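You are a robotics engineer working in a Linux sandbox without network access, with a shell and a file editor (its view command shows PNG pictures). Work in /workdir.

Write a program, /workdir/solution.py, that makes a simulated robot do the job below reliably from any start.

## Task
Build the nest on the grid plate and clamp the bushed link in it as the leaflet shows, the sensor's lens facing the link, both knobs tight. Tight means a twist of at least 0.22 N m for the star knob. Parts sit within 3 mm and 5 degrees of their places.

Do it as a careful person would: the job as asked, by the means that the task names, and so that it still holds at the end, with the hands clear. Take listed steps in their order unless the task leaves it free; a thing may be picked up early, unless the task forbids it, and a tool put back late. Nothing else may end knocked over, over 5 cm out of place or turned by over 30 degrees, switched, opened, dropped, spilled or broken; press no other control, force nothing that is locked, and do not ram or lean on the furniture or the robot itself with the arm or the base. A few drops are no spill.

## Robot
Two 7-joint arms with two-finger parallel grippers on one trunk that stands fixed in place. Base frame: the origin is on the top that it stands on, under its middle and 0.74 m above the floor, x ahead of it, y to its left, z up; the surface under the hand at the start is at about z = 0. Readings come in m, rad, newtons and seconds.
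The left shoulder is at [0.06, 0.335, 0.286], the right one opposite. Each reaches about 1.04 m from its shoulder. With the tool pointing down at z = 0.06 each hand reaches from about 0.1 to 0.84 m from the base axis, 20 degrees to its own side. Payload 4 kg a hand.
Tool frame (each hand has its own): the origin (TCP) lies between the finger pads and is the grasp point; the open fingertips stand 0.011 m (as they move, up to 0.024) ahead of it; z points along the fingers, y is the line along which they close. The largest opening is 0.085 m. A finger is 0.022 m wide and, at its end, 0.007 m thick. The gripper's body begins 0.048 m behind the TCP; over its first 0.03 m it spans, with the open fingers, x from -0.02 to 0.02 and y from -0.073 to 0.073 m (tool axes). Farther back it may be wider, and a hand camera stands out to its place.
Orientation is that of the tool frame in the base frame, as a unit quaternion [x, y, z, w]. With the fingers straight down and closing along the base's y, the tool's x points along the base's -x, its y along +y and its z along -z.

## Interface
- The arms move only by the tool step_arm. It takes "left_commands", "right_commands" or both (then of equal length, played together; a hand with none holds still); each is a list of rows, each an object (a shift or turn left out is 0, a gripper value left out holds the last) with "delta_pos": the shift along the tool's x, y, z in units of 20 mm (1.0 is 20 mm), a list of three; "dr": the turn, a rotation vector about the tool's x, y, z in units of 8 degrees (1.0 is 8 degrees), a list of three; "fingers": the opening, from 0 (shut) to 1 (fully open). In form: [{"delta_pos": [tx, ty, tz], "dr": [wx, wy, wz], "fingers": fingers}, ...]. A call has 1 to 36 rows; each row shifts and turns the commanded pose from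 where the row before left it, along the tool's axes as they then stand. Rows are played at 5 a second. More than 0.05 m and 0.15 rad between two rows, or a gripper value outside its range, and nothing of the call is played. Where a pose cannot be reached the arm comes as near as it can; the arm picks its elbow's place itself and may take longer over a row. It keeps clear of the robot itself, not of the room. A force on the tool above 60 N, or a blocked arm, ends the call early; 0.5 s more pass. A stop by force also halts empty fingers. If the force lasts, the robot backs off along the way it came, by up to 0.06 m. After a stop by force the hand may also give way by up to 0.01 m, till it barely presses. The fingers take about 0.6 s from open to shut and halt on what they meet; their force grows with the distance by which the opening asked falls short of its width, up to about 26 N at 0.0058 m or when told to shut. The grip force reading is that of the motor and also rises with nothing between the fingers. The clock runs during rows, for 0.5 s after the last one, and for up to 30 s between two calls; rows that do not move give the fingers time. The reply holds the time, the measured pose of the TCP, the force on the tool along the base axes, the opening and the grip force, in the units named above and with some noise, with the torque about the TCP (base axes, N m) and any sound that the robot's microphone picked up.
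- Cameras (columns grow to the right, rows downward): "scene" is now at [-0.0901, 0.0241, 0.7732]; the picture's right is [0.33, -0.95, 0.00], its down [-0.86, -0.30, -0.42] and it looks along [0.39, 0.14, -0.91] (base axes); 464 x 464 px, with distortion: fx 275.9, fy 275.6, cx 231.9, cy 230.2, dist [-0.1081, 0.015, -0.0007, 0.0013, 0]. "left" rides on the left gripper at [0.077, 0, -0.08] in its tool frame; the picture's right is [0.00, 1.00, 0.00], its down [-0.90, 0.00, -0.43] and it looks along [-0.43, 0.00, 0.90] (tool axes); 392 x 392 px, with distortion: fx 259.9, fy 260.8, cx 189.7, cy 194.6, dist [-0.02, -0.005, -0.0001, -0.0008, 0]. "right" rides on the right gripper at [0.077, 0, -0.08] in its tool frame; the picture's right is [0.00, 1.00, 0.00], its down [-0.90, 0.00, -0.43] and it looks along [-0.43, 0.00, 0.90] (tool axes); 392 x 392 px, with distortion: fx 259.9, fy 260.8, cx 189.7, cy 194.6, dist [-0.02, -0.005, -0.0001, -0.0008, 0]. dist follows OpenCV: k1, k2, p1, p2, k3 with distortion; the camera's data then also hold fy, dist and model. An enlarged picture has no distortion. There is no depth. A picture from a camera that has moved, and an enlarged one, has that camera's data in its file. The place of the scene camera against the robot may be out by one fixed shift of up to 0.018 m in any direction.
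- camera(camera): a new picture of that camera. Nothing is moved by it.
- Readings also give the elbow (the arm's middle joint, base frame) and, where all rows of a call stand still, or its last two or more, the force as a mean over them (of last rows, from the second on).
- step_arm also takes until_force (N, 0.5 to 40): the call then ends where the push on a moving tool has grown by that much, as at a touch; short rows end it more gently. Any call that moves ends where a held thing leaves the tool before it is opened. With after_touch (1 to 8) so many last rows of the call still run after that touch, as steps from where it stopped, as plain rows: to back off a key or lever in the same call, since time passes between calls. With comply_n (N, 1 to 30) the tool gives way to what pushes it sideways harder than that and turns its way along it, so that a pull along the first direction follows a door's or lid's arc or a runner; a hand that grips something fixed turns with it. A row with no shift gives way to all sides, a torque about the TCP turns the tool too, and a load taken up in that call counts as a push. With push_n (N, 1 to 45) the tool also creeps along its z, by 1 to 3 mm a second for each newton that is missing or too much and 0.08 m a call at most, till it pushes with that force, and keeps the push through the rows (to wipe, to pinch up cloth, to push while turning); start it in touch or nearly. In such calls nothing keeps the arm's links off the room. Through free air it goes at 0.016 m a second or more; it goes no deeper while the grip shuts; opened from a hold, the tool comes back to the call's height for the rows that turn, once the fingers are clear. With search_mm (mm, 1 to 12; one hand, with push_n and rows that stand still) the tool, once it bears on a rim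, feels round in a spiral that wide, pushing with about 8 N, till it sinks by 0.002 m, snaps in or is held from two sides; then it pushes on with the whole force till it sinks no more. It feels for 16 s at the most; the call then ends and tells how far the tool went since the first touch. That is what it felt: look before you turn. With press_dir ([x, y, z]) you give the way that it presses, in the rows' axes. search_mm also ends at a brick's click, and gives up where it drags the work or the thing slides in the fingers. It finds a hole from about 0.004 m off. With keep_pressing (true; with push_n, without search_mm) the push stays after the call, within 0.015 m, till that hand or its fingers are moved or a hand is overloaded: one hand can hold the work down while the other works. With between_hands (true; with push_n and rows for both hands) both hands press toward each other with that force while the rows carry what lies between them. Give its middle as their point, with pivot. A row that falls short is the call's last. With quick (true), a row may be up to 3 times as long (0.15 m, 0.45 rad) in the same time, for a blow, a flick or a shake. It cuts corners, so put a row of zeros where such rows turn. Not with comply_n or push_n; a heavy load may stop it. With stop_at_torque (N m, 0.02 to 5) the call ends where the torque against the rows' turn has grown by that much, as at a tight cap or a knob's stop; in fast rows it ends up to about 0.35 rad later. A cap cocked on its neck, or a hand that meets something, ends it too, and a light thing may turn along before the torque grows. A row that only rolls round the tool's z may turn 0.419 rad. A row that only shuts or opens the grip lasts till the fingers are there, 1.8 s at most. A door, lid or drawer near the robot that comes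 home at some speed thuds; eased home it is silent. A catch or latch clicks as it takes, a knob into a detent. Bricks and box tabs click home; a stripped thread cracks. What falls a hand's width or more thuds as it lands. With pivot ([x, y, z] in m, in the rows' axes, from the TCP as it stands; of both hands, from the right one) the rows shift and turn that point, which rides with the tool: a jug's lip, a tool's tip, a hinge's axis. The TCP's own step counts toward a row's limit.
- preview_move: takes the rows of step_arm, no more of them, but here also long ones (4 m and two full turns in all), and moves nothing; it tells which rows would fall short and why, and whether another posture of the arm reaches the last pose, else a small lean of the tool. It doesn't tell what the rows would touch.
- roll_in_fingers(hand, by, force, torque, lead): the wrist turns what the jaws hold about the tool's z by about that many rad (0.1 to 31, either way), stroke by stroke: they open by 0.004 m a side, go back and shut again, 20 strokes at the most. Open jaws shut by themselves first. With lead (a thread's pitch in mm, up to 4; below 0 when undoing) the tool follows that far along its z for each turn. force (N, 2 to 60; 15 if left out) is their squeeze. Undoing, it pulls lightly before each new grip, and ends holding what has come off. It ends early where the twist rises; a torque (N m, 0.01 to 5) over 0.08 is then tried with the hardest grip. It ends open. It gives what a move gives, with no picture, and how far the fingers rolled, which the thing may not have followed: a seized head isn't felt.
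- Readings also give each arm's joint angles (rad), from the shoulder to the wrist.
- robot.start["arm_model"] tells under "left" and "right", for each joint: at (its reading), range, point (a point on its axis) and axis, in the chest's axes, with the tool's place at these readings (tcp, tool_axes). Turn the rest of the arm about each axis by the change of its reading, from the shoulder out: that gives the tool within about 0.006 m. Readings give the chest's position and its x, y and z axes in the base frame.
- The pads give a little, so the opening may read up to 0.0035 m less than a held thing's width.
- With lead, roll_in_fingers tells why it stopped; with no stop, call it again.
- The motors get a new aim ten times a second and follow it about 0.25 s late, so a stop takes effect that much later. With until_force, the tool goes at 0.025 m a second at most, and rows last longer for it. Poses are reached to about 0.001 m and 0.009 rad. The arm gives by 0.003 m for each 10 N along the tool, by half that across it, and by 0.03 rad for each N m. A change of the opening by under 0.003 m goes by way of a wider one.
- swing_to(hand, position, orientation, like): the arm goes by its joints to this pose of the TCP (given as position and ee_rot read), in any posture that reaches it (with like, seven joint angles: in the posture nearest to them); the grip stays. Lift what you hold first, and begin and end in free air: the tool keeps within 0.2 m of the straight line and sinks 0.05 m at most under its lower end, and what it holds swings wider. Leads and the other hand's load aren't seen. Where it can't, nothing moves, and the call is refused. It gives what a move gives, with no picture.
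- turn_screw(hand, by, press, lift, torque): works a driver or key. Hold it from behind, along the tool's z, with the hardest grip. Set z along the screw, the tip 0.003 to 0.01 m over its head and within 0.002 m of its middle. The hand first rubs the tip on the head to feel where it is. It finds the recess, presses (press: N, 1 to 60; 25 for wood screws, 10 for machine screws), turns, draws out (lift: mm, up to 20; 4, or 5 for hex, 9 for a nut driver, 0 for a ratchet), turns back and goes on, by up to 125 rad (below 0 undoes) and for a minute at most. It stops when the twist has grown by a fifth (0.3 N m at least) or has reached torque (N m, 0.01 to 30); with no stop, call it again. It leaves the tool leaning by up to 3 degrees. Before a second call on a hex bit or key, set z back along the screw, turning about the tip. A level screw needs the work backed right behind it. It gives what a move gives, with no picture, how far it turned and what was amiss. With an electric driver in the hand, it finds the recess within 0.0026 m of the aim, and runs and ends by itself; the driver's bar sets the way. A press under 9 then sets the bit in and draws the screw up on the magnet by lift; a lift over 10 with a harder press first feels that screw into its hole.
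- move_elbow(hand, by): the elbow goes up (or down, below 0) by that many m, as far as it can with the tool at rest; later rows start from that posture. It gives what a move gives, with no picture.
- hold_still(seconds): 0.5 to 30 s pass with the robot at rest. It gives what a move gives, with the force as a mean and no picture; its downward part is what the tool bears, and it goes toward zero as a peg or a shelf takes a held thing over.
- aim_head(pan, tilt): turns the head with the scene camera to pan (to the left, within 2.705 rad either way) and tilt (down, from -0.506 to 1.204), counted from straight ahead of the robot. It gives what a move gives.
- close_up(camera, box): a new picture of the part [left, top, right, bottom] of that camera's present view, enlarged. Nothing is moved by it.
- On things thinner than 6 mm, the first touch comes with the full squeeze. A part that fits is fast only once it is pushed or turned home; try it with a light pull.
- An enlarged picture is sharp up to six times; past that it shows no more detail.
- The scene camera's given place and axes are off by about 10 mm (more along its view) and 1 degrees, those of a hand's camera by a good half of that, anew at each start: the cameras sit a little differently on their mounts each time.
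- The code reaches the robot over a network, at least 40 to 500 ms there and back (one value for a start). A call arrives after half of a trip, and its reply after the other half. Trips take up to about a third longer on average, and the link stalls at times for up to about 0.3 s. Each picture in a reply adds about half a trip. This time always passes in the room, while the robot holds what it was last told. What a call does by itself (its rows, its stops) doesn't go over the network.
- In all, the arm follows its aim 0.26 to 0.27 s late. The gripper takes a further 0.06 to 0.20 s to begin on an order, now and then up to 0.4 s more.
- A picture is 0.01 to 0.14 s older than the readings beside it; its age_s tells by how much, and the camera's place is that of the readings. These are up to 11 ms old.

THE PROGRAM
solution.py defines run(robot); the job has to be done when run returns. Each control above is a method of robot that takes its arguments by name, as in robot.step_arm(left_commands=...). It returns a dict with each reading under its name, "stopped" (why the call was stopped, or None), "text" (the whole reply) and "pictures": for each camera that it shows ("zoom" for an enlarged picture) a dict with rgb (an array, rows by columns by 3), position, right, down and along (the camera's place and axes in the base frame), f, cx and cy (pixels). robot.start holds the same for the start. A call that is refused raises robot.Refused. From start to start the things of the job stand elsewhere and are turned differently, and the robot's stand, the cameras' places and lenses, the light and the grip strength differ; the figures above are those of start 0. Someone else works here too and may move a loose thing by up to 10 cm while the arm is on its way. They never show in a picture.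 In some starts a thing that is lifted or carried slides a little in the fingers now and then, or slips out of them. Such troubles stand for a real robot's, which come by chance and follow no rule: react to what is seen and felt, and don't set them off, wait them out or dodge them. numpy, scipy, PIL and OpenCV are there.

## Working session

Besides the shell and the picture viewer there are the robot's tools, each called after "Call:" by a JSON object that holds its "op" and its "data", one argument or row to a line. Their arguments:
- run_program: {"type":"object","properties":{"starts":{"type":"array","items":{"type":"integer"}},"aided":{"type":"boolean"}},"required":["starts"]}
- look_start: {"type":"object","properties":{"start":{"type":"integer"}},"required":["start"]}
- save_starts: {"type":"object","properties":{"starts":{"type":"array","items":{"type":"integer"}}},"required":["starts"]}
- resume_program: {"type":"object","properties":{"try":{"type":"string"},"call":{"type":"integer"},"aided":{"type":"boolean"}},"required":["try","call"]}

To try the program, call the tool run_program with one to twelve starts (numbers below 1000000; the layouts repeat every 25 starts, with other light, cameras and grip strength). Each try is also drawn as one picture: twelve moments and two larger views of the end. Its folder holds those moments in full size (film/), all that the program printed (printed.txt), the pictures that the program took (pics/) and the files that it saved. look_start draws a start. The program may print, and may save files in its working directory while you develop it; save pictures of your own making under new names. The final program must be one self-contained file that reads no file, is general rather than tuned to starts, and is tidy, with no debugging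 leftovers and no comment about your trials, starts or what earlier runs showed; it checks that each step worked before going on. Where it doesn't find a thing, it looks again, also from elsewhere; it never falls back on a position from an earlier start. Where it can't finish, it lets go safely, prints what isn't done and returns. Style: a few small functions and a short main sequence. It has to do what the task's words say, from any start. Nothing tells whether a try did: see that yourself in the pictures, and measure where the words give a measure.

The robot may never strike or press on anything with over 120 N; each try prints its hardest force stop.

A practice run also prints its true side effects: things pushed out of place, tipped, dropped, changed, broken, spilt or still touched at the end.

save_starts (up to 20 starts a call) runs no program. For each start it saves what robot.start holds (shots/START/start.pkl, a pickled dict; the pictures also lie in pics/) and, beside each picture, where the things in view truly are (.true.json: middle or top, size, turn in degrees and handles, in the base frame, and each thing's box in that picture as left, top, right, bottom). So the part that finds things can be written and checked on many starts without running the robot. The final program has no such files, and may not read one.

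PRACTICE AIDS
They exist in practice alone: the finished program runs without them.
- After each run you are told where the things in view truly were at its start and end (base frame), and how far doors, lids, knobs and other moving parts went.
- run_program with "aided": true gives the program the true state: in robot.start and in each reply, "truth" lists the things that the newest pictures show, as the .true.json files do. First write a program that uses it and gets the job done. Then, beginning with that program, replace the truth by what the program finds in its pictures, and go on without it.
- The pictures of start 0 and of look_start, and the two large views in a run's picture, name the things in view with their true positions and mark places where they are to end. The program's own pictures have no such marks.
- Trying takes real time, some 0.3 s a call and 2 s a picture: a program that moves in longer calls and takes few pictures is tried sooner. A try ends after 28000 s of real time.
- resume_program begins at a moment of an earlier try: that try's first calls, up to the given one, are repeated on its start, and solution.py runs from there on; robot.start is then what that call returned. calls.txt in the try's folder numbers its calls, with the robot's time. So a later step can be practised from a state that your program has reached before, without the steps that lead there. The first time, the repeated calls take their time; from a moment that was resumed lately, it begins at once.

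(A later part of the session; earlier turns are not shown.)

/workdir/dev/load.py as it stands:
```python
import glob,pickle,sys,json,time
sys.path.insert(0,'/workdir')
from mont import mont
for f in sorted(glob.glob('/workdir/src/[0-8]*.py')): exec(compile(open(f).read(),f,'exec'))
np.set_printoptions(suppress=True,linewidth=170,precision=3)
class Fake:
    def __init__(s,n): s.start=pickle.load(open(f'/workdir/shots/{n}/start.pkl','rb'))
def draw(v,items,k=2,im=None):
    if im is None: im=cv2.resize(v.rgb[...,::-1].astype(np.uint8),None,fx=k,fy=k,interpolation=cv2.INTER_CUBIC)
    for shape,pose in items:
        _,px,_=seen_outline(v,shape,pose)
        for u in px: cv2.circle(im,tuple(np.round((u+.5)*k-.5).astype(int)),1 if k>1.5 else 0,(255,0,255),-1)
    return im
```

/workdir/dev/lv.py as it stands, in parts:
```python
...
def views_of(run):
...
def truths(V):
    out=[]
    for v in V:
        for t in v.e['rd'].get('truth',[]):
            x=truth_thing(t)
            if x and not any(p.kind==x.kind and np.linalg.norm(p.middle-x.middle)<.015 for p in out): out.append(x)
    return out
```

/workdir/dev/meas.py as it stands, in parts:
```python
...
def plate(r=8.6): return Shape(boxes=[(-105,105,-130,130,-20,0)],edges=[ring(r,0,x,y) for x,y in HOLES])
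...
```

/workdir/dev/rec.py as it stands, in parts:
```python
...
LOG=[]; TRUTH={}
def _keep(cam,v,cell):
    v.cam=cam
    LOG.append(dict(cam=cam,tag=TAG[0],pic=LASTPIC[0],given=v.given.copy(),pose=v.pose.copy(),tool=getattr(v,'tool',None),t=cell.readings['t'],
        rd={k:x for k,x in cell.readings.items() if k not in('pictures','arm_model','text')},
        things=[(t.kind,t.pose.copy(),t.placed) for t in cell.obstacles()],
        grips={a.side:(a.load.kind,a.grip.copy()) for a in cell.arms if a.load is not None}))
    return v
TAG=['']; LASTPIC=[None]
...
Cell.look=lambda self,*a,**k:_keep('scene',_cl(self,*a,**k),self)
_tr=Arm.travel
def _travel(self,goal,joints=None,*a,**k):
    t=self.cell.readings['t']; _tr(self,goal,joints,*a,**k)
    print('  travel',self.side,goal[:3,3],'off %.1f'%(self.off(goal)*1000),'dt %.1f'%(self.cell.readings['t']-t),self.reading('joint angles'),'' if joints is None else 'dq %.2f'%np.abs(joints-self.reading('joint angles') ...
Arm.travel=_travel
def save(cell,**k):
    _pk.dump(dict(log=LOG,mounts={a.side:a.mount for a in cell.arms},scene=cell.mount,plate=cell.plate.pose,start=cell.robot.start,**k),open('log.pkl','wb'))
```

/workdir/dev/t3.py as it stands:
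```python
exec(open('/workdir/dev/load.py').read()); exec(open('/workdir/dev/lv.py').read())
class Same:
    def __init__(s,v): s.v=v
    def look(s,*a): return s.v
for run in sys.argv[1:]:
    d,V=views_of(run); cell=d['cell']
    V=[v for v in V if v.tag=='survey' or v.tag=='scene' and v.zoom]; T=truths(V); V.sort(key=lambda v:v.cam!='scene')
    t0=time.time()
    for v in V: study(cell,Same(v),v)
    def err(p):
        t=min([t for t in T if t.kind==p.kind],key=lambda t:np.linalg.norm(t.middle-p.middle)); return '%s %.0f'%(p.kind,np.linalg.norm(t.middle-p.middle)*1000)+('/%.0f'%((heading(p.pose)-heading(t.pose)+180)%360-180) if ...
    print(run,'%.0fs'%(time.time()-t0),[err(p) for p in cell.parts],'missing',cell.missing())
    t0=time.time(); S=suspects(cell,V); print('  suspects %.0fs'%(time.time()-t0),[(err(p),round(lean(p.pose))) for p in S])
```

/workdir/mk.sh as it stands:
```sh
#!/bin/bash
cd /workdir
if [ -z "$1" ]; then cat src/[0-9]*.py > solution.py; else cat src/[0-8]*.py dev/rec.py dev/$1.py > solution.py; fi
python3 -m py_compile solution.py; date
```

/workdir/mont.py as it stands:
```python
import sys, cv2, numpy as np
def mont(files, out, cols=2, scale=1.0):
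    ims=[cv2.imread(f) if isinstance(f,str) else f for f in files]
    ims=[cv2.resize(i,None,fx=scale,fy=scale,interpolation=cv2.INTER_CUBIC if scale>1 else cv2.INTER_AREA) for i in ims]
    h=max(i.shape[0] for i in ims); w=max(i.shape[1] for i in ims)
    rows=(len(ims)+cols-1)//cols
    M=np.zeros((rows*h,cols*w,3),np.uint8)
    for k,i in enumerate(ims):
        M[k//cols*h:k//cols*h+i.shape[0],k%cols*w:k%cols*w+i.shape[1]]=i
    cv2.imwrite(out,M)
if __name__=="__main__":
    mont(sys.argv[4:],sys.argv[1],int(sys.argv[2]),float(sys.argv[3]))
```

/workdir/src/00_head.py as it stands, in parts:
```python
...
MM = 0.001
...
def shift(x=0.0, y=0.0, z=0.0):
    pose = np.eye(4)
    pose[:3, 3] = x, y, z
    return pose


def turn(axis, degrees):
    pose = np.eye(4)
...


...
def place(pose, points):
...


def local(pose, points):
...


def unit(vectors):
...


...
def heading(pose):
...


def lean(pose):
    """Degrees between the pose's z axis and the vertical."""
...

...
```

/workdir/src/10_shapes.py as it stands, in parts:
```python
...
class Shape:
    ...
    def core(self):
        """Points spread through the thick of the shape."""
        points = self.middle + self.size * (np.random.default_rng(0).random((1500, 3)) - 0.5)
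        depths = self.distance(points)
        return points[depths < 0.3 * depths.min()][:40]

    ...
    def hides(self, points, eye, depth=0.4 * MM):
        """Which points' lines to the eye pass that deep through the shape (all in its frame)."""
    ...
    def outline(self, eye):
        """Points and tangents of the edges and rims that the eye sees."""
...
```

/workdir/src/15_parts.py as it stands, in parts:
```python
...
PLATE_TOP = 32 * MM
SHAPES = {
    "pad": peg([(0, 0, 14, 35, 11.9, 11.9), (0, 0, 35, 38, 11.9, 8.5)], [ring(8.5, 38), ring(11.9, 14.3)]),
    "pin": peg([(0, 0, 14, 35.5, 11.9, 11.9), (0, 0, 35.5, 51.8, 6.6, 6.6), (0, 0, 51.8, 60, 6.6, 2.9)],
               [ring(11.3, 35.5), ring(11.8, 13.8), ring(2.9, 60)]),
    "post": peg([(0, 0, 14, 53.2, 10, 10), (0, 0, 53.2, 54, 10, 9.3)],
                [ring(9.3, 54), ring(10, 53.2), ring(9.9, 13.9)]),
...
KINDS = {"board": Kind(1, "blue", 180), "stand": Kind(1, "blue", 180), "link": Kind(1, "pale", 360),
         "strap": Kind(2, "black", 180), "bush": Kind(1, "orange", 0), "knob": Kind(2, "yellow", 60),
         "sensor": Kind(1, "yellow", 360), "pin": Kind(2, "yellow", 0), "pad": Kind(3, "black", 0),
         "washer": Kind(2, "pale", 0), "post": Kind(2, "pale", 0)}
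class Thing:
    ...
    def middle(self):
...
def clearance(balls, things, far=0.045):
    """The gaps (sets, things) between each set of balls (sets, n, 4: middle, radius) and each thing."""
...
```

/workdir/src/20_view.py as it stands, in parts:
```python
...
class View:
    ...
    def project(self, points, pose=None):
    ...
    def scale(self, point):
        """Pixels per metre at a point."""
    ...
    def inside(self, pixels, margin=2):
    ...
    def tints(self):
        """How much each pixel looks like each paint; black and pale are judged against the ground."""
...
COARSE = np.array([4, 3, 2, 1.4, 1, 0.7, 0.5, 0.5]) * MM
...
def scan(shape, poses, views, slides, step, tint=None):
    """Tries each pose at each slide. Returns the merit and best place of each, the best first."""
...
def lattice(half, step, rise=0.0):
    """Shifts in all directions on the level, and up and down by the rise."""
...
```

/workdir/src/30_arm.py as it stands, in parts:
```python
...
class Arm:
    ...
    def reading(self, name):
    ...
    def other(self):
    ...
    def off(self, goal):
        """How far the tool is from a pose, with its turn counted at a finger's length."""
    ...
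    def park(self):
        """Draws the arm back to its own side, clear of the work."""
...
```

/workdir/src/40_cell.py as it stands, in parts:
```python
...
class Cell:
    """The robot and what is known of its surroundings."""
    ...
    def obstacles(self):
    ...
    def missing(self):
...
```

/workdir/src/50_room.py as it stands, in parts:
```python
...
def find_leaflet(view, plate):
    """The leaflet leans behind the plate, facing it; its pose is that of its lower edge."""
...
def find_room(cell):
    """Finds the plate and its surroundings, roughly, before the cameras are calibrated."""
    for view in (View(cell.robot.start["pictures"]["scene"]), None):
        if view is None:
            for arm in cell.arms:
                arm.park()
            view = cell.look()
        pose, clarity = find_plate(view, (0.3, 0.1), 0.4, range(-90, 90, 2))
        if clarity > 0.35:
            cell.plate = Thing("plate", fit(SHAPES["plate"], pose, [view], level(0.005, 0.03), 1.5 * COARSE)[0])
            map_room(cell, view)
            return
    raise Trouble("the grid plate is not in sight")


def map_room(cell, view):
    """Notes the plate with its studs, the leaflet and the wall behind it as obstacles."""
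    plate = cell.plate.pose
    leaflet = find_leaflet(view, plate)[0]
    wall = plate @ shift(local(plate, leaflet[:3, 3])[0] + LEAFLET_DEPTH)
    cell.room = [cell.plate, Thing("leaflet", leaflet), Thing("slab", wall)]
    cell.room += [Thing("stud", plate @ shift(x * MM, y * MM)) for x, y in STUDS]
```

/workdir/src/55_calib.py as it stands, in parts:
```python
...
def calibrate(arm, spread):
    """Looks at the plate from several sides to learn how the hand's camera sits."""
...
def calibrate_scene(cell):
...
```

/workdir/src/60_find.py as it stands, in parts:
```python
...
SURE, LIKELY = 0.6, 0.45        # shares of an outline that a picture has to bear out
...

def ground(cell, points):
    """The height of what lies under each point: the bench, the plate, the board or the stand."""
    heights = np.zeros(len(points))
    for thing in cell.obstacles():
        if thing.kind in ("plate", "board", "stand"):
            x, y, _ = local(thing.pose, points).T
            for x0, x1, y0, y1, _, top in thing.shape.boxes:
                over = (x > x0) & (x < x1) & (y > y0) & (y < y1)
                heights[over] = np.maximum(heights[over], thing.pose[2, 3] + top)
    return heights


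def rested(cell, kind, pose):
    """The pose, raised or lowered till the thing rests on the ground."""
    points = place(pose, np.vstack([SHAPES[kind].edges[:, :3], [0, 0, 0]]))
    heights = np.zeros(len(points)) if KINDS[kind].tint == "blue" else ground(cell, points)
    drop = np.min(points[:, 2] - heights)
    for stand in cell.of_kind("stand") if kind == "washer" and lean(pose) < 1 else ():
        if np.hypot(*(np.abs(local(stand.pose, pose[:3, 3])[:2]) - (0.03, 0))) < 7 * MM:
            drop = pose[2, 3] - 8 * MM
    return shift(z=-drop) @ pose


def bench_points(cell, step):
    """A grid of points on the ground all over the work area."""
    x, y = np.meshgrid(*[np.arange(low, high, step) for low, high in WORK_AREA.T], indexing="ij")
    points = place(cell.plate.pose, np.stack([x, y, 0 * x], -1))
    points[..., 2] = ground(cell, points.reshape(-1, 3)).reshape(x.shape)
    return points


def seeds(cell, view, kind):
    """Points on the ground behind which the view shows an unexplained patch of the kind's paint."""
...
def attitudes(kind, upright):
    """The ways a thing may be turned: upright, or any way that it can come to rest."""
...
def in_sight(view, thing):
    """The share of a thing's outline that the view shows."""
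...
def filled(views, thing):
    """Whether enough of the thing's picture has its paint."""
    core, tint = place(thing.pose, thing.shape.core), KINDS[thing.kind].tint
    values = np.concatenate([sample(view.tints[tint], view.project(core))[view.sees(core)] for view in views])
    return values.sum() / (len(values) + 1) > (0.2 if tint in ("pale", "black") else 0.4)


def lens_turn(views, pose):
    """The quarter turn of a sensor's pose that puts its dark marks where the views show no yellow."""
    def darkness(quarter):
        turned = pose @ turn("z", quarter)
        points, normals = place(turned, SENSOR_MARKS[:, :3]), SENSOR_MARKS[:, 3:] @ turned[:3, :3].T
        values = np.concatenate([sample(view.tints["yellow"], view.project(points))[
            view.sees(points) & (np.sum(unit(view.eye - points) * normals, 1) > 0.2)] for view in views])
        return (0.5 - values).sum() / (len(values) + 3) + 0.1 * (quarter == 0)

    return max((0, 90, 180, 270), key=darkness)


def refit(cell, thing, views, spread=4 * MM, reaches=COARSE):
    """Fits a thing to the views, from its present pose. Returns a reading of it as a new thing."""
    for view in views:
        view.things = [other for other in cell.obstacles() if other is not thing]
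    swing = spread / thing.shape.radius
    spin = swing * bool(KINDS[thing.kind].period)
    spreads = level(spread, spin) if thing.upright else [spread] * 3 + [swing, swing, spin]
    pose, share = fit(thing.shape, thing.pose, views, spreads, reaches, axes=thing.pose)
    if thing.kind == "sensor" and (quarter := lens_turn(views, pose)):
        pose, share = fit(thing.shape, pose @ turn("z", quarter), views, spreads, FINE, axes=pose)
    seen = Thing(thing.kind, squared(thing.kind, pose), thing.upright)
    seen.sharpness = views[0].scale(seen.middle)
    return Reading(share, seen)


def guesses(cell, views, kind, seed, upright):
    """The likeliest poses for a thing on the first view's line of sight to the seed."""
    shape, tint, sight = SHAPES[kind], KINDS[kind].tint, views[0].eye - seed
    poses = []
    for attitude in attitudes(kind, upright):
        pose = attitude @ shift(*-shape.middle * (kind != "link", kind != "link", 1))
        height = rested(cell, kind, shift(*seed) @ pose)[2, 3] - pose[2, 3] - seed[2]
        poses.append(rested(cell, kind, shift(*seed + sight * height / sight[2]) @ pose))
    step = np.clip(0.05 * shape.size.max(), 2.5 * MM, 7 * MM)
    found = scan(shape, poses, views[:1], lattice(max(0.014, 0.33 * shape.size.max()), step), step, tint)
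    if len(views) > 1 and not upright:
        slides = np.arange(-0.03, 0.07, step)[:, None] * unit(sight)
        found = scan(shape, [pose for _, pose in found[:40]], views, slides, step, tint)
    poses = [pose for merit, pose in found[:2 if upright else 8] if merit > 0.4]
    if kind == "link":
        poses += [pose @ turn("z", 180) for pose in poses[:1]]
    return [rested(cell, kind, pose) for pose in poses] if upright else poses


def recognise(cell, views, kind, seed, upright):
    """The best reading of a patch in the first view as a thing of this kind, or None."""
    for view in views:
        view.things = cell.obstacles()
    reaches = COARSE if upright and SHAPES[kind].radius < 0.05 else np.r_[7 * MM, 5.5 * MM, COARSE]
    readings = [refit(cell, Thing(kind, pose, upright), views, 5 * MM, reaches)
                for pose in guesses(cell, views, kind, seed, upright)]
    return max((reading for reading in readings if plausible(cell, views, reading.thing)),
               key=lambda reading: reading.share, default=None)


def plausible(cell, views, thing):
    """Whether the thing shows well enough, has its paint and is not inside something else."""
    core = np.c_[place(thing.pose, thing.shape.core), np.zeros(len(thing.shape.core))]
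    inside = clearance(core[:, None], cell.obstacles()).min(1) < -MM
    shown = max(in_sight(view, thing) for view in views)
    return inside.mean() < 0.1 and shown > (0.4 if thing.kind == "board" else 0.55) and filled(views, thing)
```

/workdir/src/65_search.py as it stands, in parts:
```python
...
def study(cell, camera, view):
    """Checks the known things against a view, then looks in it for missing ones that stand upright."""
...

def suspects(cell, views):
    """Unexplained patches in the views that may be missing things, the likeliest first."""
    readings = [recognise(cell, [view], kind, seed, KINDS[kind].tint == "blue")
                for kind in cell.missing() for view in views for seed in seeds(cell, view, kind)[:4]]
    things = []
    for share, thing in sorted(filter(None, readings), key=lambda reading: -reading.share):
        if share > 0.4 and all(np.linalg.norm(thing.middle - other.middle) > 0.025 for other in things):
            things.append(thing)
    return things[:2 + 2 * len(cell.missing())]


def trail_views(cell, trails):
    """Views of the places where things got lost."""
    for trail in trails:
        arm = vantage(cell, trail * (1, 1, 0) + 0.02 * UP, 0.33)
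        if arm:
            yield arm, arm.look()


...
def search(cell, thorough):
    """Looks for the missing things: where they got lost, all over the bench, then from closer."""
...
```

```bash
cd /workdir && python3 - <<'E'
exec(open('/dev/stdin').read()) if 0 else None
open('dev/ed.py','w').write('''
def sub(p,old,new,cnt=1):
    p='/workdir/src/'+p if '/' not in p else p
    s=open(p).read(); assert old in s,(p,old); open(p,'w').write(s.replace(old,new,cnt))
def cut(p,a,b,new):
    p='/workdir/src/'+p if '/' not in p else p
    s=open(p).read(); i=s.index(a); j=s.index(b,i) if b else len(s); open(p,'w').write(s[:i]+new+s[j:])
''')
exec(open('dev/ed.py').read())
sub('60_find.py','def lens_turn(','''def stands_out(view, thing):
    """Whether the thing's paint ends at its outline."""
    mask = np.zeros(view.rgb.shape[:2], np.uint8)
    pixels = view.project(place(thing.pose, thing.shape.edges[:, :3]))
    cv2.fillConvexPoly(mask, cv2.convexHull(pixels.round().astype(np.int32)), 1)
    away = cv2.distanceTransform(1 - mask, cv2.DIST_L2, 3) / view.scale(thing.middle)
    rim = view.tints[KINDS[thing.kind].tint][(away > 2 * MM) & (away < 7 * MM)]
    return rim.sum() < (0.22 if thing.kind == "stand" else 0.45) * (len(rim) + 1)


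def lens_turn(''')
sub('60_find.py','''    return inside.mean() < 0.1 and shown > (0.4 if thing.kind == "board" else 0.55) and filled(views, thing)''',
'''    return (inside.mean() < 0.1 and shown > (0.4 if thing.kind == "board" else 0.55)
            and filled(views, thing) and stands_out(views[0], thing))''')
sub('dev/t3.py',"t=min([t for t in T if t.kind==p.kind],","t=min([t for t in T if t.kind==p.kind] or [p],")
sub('dev/t3.py',"    t0=time.time(); S=","    for k in cell.missing(): print('  seeds',k,[(v.cam[0],np.round(s[:2]*1000).astype(int).tolist()) for v in V for s in seeds(cell,v,k)])\n    t0=time.time(); S=")
E
OMP_NUM_THREADS=1 python3 dev/t3.py 007_start0 006_start7 & OMP_NUM_THREADS=1 python3 dev/t3.py 007_start2 006_start8; wait
```

```text
007_start2 29s ['bush 1', 'sensor 1/-0', 'pad 0', 'pad 16', 'post 0', 'knob 0', 'strap 1', 'link 0/-0', 'knob 0', 'strap 1', 'board 0', 'stand 0', 'post 0', 'washer 0', 'washer 1', 'pad 1', 'pin 1', 'pin 0'] missing []
  suspects 0s []
The washer is no longer where it was.
006_start8 36s ['post 1', 'post 326', 'strap 1', 'link 1/-0', 'knob 1', 'pad 1', 'pad 1', 'strap 0', 'washer 540', 'board 0', 'stand 1', 'bush 1', 'pin 1', 'knob 1', 'washer 0', 'pin 1'] missing ['sensor', 'pad']
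  seeds sensor [('s', [337, 373]), ('s', [334, 373]), ('s', [334, 373]), ('s', [337, 373]), ('l', [316, 364])]
  seeds pad [('s', [316, 367]), ('s', [219, -440]), ('s', [282, -440]), ('s', [414, -440]), ('s', [333, -440]), ('s', [91, -26]), ('s', [316, 367]), ('s', [333, -440]), ('s', [222, -440]), ('s', [276, -440]), ('s', [316, 367]), ('s', [544, 469]), ('s', [672, -441]), ('s', [544, 469]), ('s', [316, 370]), ('s', [544, 466]), ('l', [334, 373]), ('l', [550, 478])]
  suspects 88s [('sensor 14/0', 57), ('pad 152', 38), ('pad 711', 122), ('pad 368', 52), ('pad 689', 136), ('pad 298', 57)]
007_start0 36s ['knob 0', 'strap 0', 'link 1/-0', 'knob 1', 'board 0', 'stand 2', 'pad 1', 'washer 1', 'strap 0', 'post 1', 'sensor 1/0', 'washer 0', 'pin 1', 'post 1', 'pin 0', 'pad 1', 'pad 1'] missing ['bush']
  seeds bush [('l', [328, 685])]
  suspects 4s [('bush 9', 31)]
006_start7 40s ['pin 0', 'post 0', 'link 1/-0', 'knob 0', 'strap 0', 'pad 1', 'strap 1', 'knob 1', 'board 0', 'stand 2', 'pad 0', 'washer 0', 'washer 0', 'post 1', 'pad 1', 'bush 0'] missing ['sensor', 'pin']
  seeds sensor [('s', [290, 320]), ('s', [284, 320]), ('s', [290, 320]), ('s', [434, 491]), ('s', [434, 491]), ('s', [299, 323]), ('s', [449, 485]), ('s', [434, 491]), ('l', [266, 314]), ('l', [422, 485]), ('l', [281, 311])]
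  seeds pin [('s', [290, 320]), ('s', [284, 320]), ('s', [290, 320]), ('s', [434, 491]), ('s', [434, 491]), ('s', [299, 323]), ('s', [449, 485]), ('s', [434, 491]), ('l', [266, 314]), ('l', [422, 485]), ('l', [281, 311])]
  suspects 115s [('sensor 4/1', 83), ('pin 1', 91)]
```

```bash
cd /workdir && cat > dev/t6.py <<'E'
exec(open('/workdir/dev/load.py').read()); exec(open('/workdir/dev/lv.py').read())
class Same:
    def __init__(s,v): s.v=v
    def look(s,*a): return s.v
ims=[]
for run in sys.argv[1:]:
    d,V=views_of(run); cell=d['cell']
    V=[v for v in V if v.tag=='survey' or v.tag=='scene' and v.zoom]; T=truths(V); V.sort(key=lambda v:v.cam!='scene')
    for v in V:
        old=list(cell.parts); study(cell,Same(v),v)
        for p in cell.parts:
            if p not in old and min([np.linalg.norm(t.middle-p.middle) for t in T if t.kind==p.kind] or [0])>.005:
                print(p.kind,p.middle,refit(cell,p,[v]).share); k=3
                im=draw(v,[(p.shape,p.pose)],k); x,y=(v.project(p.middle)*k).astype(int); ims.append(im[max(y-150,0):y+150,max(x-200,0):x+200])
    for k in cell.missing():
        for v in V:
            for s in seeds(cell,v,k)[:1]:
                if k=='bush':
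                    r=recognise(cell,[v],k,s,True); print(r); p=[t for t in T if t.kind==k][0]; print(refit(cell,p,[v]).share,in_sight(v,p),filled([v],p),stands_out(v,p))
                    im=draw(v,[(p.shape,p.pose)],3); x,y=(v.project(p.middle)*3).astype(int); ims.append(im[max(y-150,0):y+150,max(x-200,0):x+200])
mont(ims,'v/a.png',4)
E
OMP_NUM_THREADS=1 python3 dev/t6.py 006_start8 007_start0 007_start2
```

```text
post [0.162 0.245 0.027] 0.6260997370674051
washer [ 0.537 -0.039  0.003] 0.648948842835906
washer [0.449 0.496 0.006] 0.9183343593657372
The washer is no longer where it was.
None
0.8734678290213659 1.0 False True
pad [0.258 0.302 0.033] 0.7088665897857206
```

View /workdir/v/a.png

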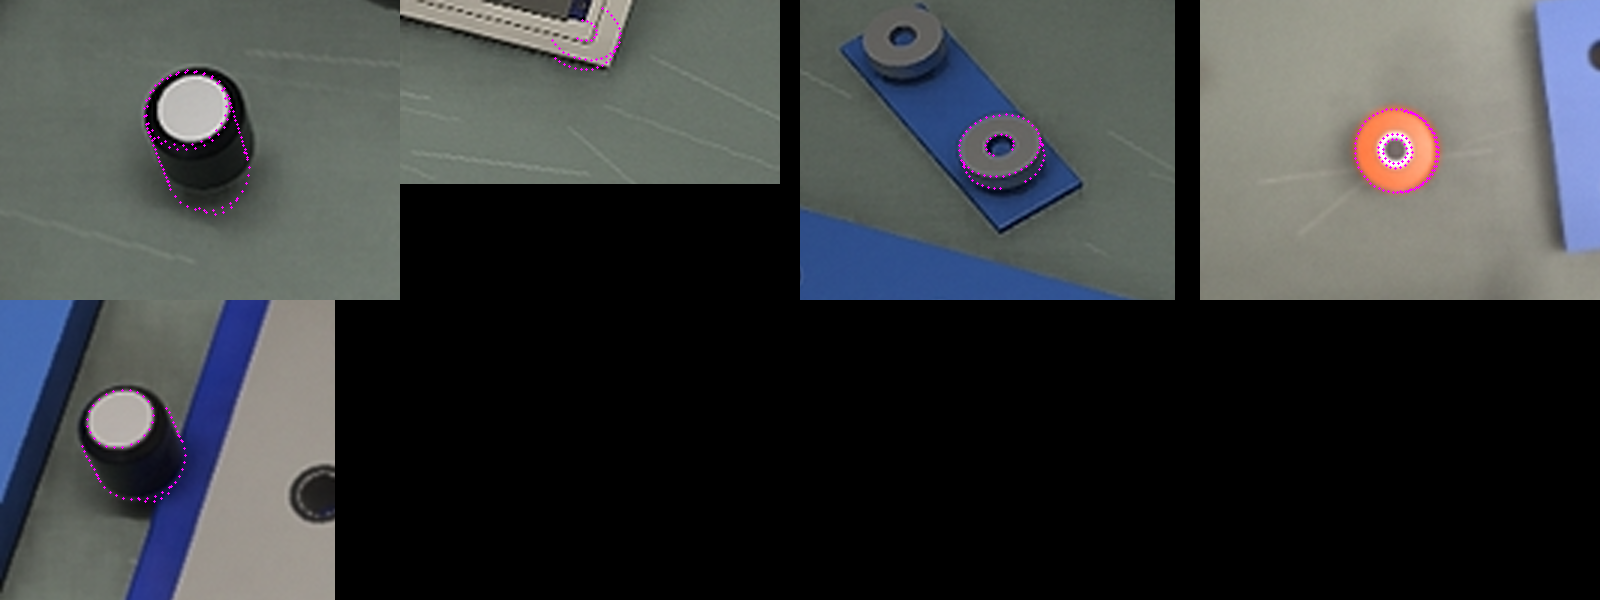

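```bash
cd /workdir && python3 - <<'E'
exec(open('dev/ed.py').read())
cut('60_find.py','def ground(','def bench_points','''def ground(cell, points):
    """The height of what lies under each point: the bench, the plate, the board or the stand."""
    heights = np.zeros(len(points))
    for thing in cell.obstacles():
        if thing.kind in ("plate", "board", "stand"):
            x, y, _ = local(thing.pose, points).T
            for x0, x1, y0, y1, _, top in thing.shape.boxes:
                over = (x > x0) & (x < x1) & (y > y0) & (y < y1)
                heights[over] = np.maximum(heights[over], thing.pose[2, 3] + top)
            if thing.kind == "stand":
                heights[np.hypot(np.abs(x) - 30 * MM, y) < 7.5 * MM] = 8 * MM
    return heights


def resting(kind, attitude):
    """The pose in which a thing so turned rests on the origin."""
    pose = attitude @ shift(z=-SHAPES[kind].middle[2])
    return shift(z=-place(pose, np.vstack([SHAPES[kind].edges[:, :3], [0, 0, 0]]))[:, 2].min()) @ pose


''')
cut('60_find.py','def guesses(','def recognise(','''def guesses(cell, views, kind, seed, upright):
    """The likeliest poses for a thing on the first view's line of sight to the seed."""
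    shape, tint = SHAPES[kind], KINDS[kind].tint
    sight = (views[0].eye - seed) / (views[0].eye - seed)[2]
    step = np.clip(0.05 * shape.size.max(), 2.5 * MM, 7 * MM)
    slides = lattice(max(0.014, 0.33 * shape.size.max()), step)
    on_sight = lambda height: seed + sight * (height - seed[2])
    floors = [0.0] + [height for height in (3 * MM, 8 * MM, 14 * MM, 22 * MM, PLATE_TOP) if tint != "blue" and np.any(
        np.abs(ground(cell, on_sight(height + shape.middle[2]) + 0.7 * slides) - height) < MM)]
    around = np.vstack([on_sight(height) + 1.5 * slides[::5] for height in (0.005, 0.06)])
    for view in views:
        view.things = [thing for thing in cell.obstacles() if thing.hides(around, view.eye, -4 * MM).any()]
    best, rests = [], [resting(kind, attitude) for attitude in attitudes(kind, upright)]
    for floor in floors if upright else floors[-1:] if ground(cell, seed[None]) > 0.02 else floors[:1]:
        poses = [shift(*on_sight(floor + place(pose, shape.middle)[2])[:2], floor) @ pose for pose in rests]
        found = scan(shape, poses, views[:1], slides, step, tint)
        if len(views) > 1 and not upright:
            depths = np.arange(-0.035, 0.07, step)[:, None] * unit(sight)
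            found = scan(shape, [pose for _, pose in found[:40]], views, depths, step, tint)
        best += [pose for merit, pose in found[:2 if upright else 8] if merit > 0.4]
    return best + [pose @ turn("z", 180) for pose in best[:1] if kind == "link"]


''')
sub('60_find.py','''    for view in views:
        view.things = cell.obstacles()
    reaches = COARSE if''','''    reaches = COARSE if''')
cut('60_find.py','def plausible(',None,'''def plausible(cell, views, thing):
    """Whether the thing shows well enough, has its paint, has ground and is not inside something else."""
    if thing.upright and abs(ground(cell, thing.pose[None, :3, 3])[0] - thing.pose[2, 3]) > 1.5 * MM:
        return False
    core = np.c_[place(thing.pose, thing.shape.core), np.zeros(len(thing.shape.core))]
    inside = clearance(core[:, None], cell.obstacles()).min(1) < -MM
    shown = max(in_sight(view, thing) for view in views)
    return (inside.mean() < 0.1 and shown > (0.4 if thing.kind == "board" else 0.55)
            and filled(views, thing) and (thing.kind != "stand" or stands_out(views[0], thing)))
''')
sub('60_find.py','(0.22 if thing.kind == "stand" else 0.45) * (len(rim) + 1)','0.25 * (len(rim) + 1)')
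sub('60_find.py','(0.2 if tint in ("pale", "black") else 0.4)','(0.2 if tint in ("pale", "black") else 0.33)')
sub('10_shapes.py','return points[depths < 0.3 * depths.min()][:40]','return points[depths < -MM][:40]')
cut('65_search.py','def suspects(','def trail_views','''def suspects(cell, views):
    """Unexplained patches in the views that may be missing things, the likeliest first."""
    readings = []
    for kind in sorted(cell.missing(), key=lambda kind: len(attitudes(kind, False))):
        patches, tried = [(view, seed) for view in views for seed in seeds(cell, view, kind)[:4]], []
        for view, seed in sorted(patches, key=lambda patch: -patch[0].scale(patch[1])):
            explained = any(share > SURE + 0.1 and thing.hides(seed[None], view.eye, -5 * MM)[0] for share, thing in readings)
            if not explained and sum(np.linalg.norm(seed - other) < 0.025 for other in tried) < 2:
                tried.append(seed)
                readings += filter(None, [recognise(cell, [view], kind, seed, KINDS[kind].tint == "blue")])
    things = []
    for share, thing in sorted(readings, key=lambda reading: -reading.share):
        if share > 0.4 and all(np.linalg.norm(thing.middle - other.middle) > 0.025 for other in things):
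            things.append(thing)
    return things[:2 + 2 * len(cell.missing())]


''')
sub('dev/t3.py',"    t0=time.time()\n    for v in V: study","""    raw=[v for v in V0 if v.cam=='scene' and not v.zoom]
    if raw:
        cell.fixtures=[f for f in cell.fixtures if f.kind not in('leaflet','plate','stud') and not(f.kind=='slab' and f.pose[2,2]>.5)]; raw[0].pose=raw[0].given@cell.mount; map_room(cell,raw[0])
    t0=time.time()
    for v in V: study""")
sub('dev/t3.py',"cell=d['cell']","cell=d['cell']; V0=V")
sub('dev/t3.py',"    for k in cell.missing(): print('  seeds'","    for k in []: print('  seeds'")
E
OMP_NUM_THREADS=1 python3 dev/t3.py 007_start0 006_start7 & OMP_NUM_THREADS=1 python3 dev/t3.py 007_start2 006_start8; wait
```

```text
007_start2 33s ['bush 1', 'pad 0', 'sensor 1/-0', 'pad 0', 'post 0', 'knob 0', 'strap 1', 'link 0/-0', 'knob 0', 'strap 1', 'board 0', 'stand 0', 'post 0', 'washer 0', 'washer 1', 'pad 1', 'pin 1', 'pin 1'] missing []
  suspects 0s []
006_start8 51s ['pad 0', 'post 1', 'strap 1', 'link 1/-0', 'knob 1', 'pad 1', 'pad 1', 'strap 0', 'board 0', 'stand 1', 'washer 1', 'bush 1', 'washer 1', 'pin 1', 'knob 1', 'post 1', 'pin 1'] missing ['sensor']
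  suspects 7s [('sensor 7/0', 57)]
007_start0 40s ['post 0', 'knob 0', 'strap 0', 'link 1/-0', 'knob 1', 'board 0', 'stand 1', 'pad 1', 'washer 1', 'strap 0', 'post 1', 'sensor 1/0', 'washer 0', 'pin 1', 'pin 0', 'pad 1', 'pad 1'] missing ['bush']
  suspects 3s [('bush 4', 13)]
006_start7 51s ['pin 0', 'post 0', 'link 1/-0', 'knob 0', 'strap 0', 'pad 1', 'strap 1', 'knob 1', 'board 0', 'stand 2', 'pad 0', 'washer 0', 'washer 0', 'post 1', 'pad 1', 'bush 0'] missing ['sensor', 'pin']
  suspects 38s [('sensor 1/-14', 70), ('sensor 221/18', 172)]
```

```bash
cd /workdir && python3 - <<'E'
exec(open('dev/ed.py').read())
sub('50_room.py','map_room(cell, view)\n            return','map_room(cell, view, margin=0.02)\n            return')
sub('50_room.py','def map_room(cell, view):','def map_room(cell, view, margin=0.0):')
sub('50_room.py','leaflet = find_leaflet(view, plate)[0]','leaflet = find_leaflet(view, plate)[0] @ shift(-margin)')
s=open('src/55_calib.py').read().rstrip('\n')+'''


def get_bearings(cell):
    """Finds the plate and the room, and calibrates all three cameras on the plate."""
    left, right = cell.arms
    find_room(cell)
    calibrate(right, 0.03)
    right.park()
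    calibrate_scene(cell)
    map_room(cell, cell.look())
    calibrate(left, MM)
'''
open('src/55_calib.py','w').write(s)
sub('dev/rec.py',"things=[(t.kind,t.pose.copy(),t.placed) for t in cell.obstacles()],","things=[(t.kind,t.pose.copy(),t.placed,t.upright) for t in cell.obstacles()],white=v.white,")
cut('dev/rec.py','_tr=Arm.travel','def save','''_tr=Arm.travel
def _travel(self,goal,joints=None,*a,**k):
    t=self.cell.readings['t']; _tr(self,goal,joints,*a,**k)
    dbg('  travel',self.side,goal[:3,3],'off %.1f'%(self.off(goal)*1000),'dt %.1f'%(self.cell.readings['t']-t),'' if joints is None else 'dq %.2f'%np.abs(joints-self.reading('joint angles')).max())
Arm.travel=_travel
DBG=open('debug.txt','w'); T0=_tm.time(); CELL=[None]
def dbg(*a): print('%5.0f %5.0f %3d'%(_tm.time()-T0,CELL[0].readings['t'] if CELL[0] else 0,len(LOG)),*a,file=DBG,flush=True)
_ci=Cell.__init__
def _init(self,robot): _ci(self,robot); CELL[0]=self
Cell.__init__=_init
def note(text): dbg('NOTE',text)
def brief(x):
    if isinstance(x,Thing): return '%s%s l%.0f h%.0f'%(x.kind,np.round(x.middle*1000,1),lean(x.pose),heading(x.pose))
    if isinstance(x,Reading): return '%.2f %s'%(x.share,brief(x.thing))
    if isinstance(x,(list,tuple)): return '['+', '.join(map(brief,x))+']'
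    if isinstance(x,Arm): return x.side
    if isinstance(x,(str,bool,int,type(None))): return str(x)
    if isinstance(x,float): return '%.4g'%x
    if type(x).__name__=='Plan': return 'plan %s %s cost %.1f tilt %d w%.0f open %.0f'%(brief(x.part),x.arm.side,x.cost,x.hold.tilt,x.hold.width*1000,x.hold.opening*1000)
    return ''
def traced(name,enter=True):
    f=globals()[name]
    def g(*a,**k):
        old=TAG[0]
        if enter: TAG[0]=name; dbg('>',name,*[brief(x) for x in a])
        try: r=f(*a,**k)
        finally: TAG[0]=old
        if r is not None: dbg('<',name,brief(r))
        return r
    globals()[name]=g
''')
sub('dev/rec.py',"start=cell.robot.start,","start=cell.robot.start,final=[(t.kind,t.pose,t.placed,t.upright) for t in cell.obstacles()],")
E
cat > dev/x5.py <<'E'
for n in ('calibrate','calibrate_scene','inspect','suspects','search'): traced(n)
_st=study
def study(cell,camera,view):
    old=list(cell.parts); _st(cell,camera,view); dbg('study',view.cam,brief([p for p in cell.parts if p not in old]),cell.missing())
_in=inspect
def inspect(cell,g):
    old=list(cell.parts); _in(cell,g); dbg('  inspected',brief([p for p in cell.parts if p not in old]))
def run(robot):
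    cell=Cell(robot)
    try:
        get_bearings(cell); search(cell,True)
        print('missing',cell.missing(),'t',cell.readings['t'],_tm.time()-T0)
    finally:
        save(cell)
E
./mk.sh x5
```

```text
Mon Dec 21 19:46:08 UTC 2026
```

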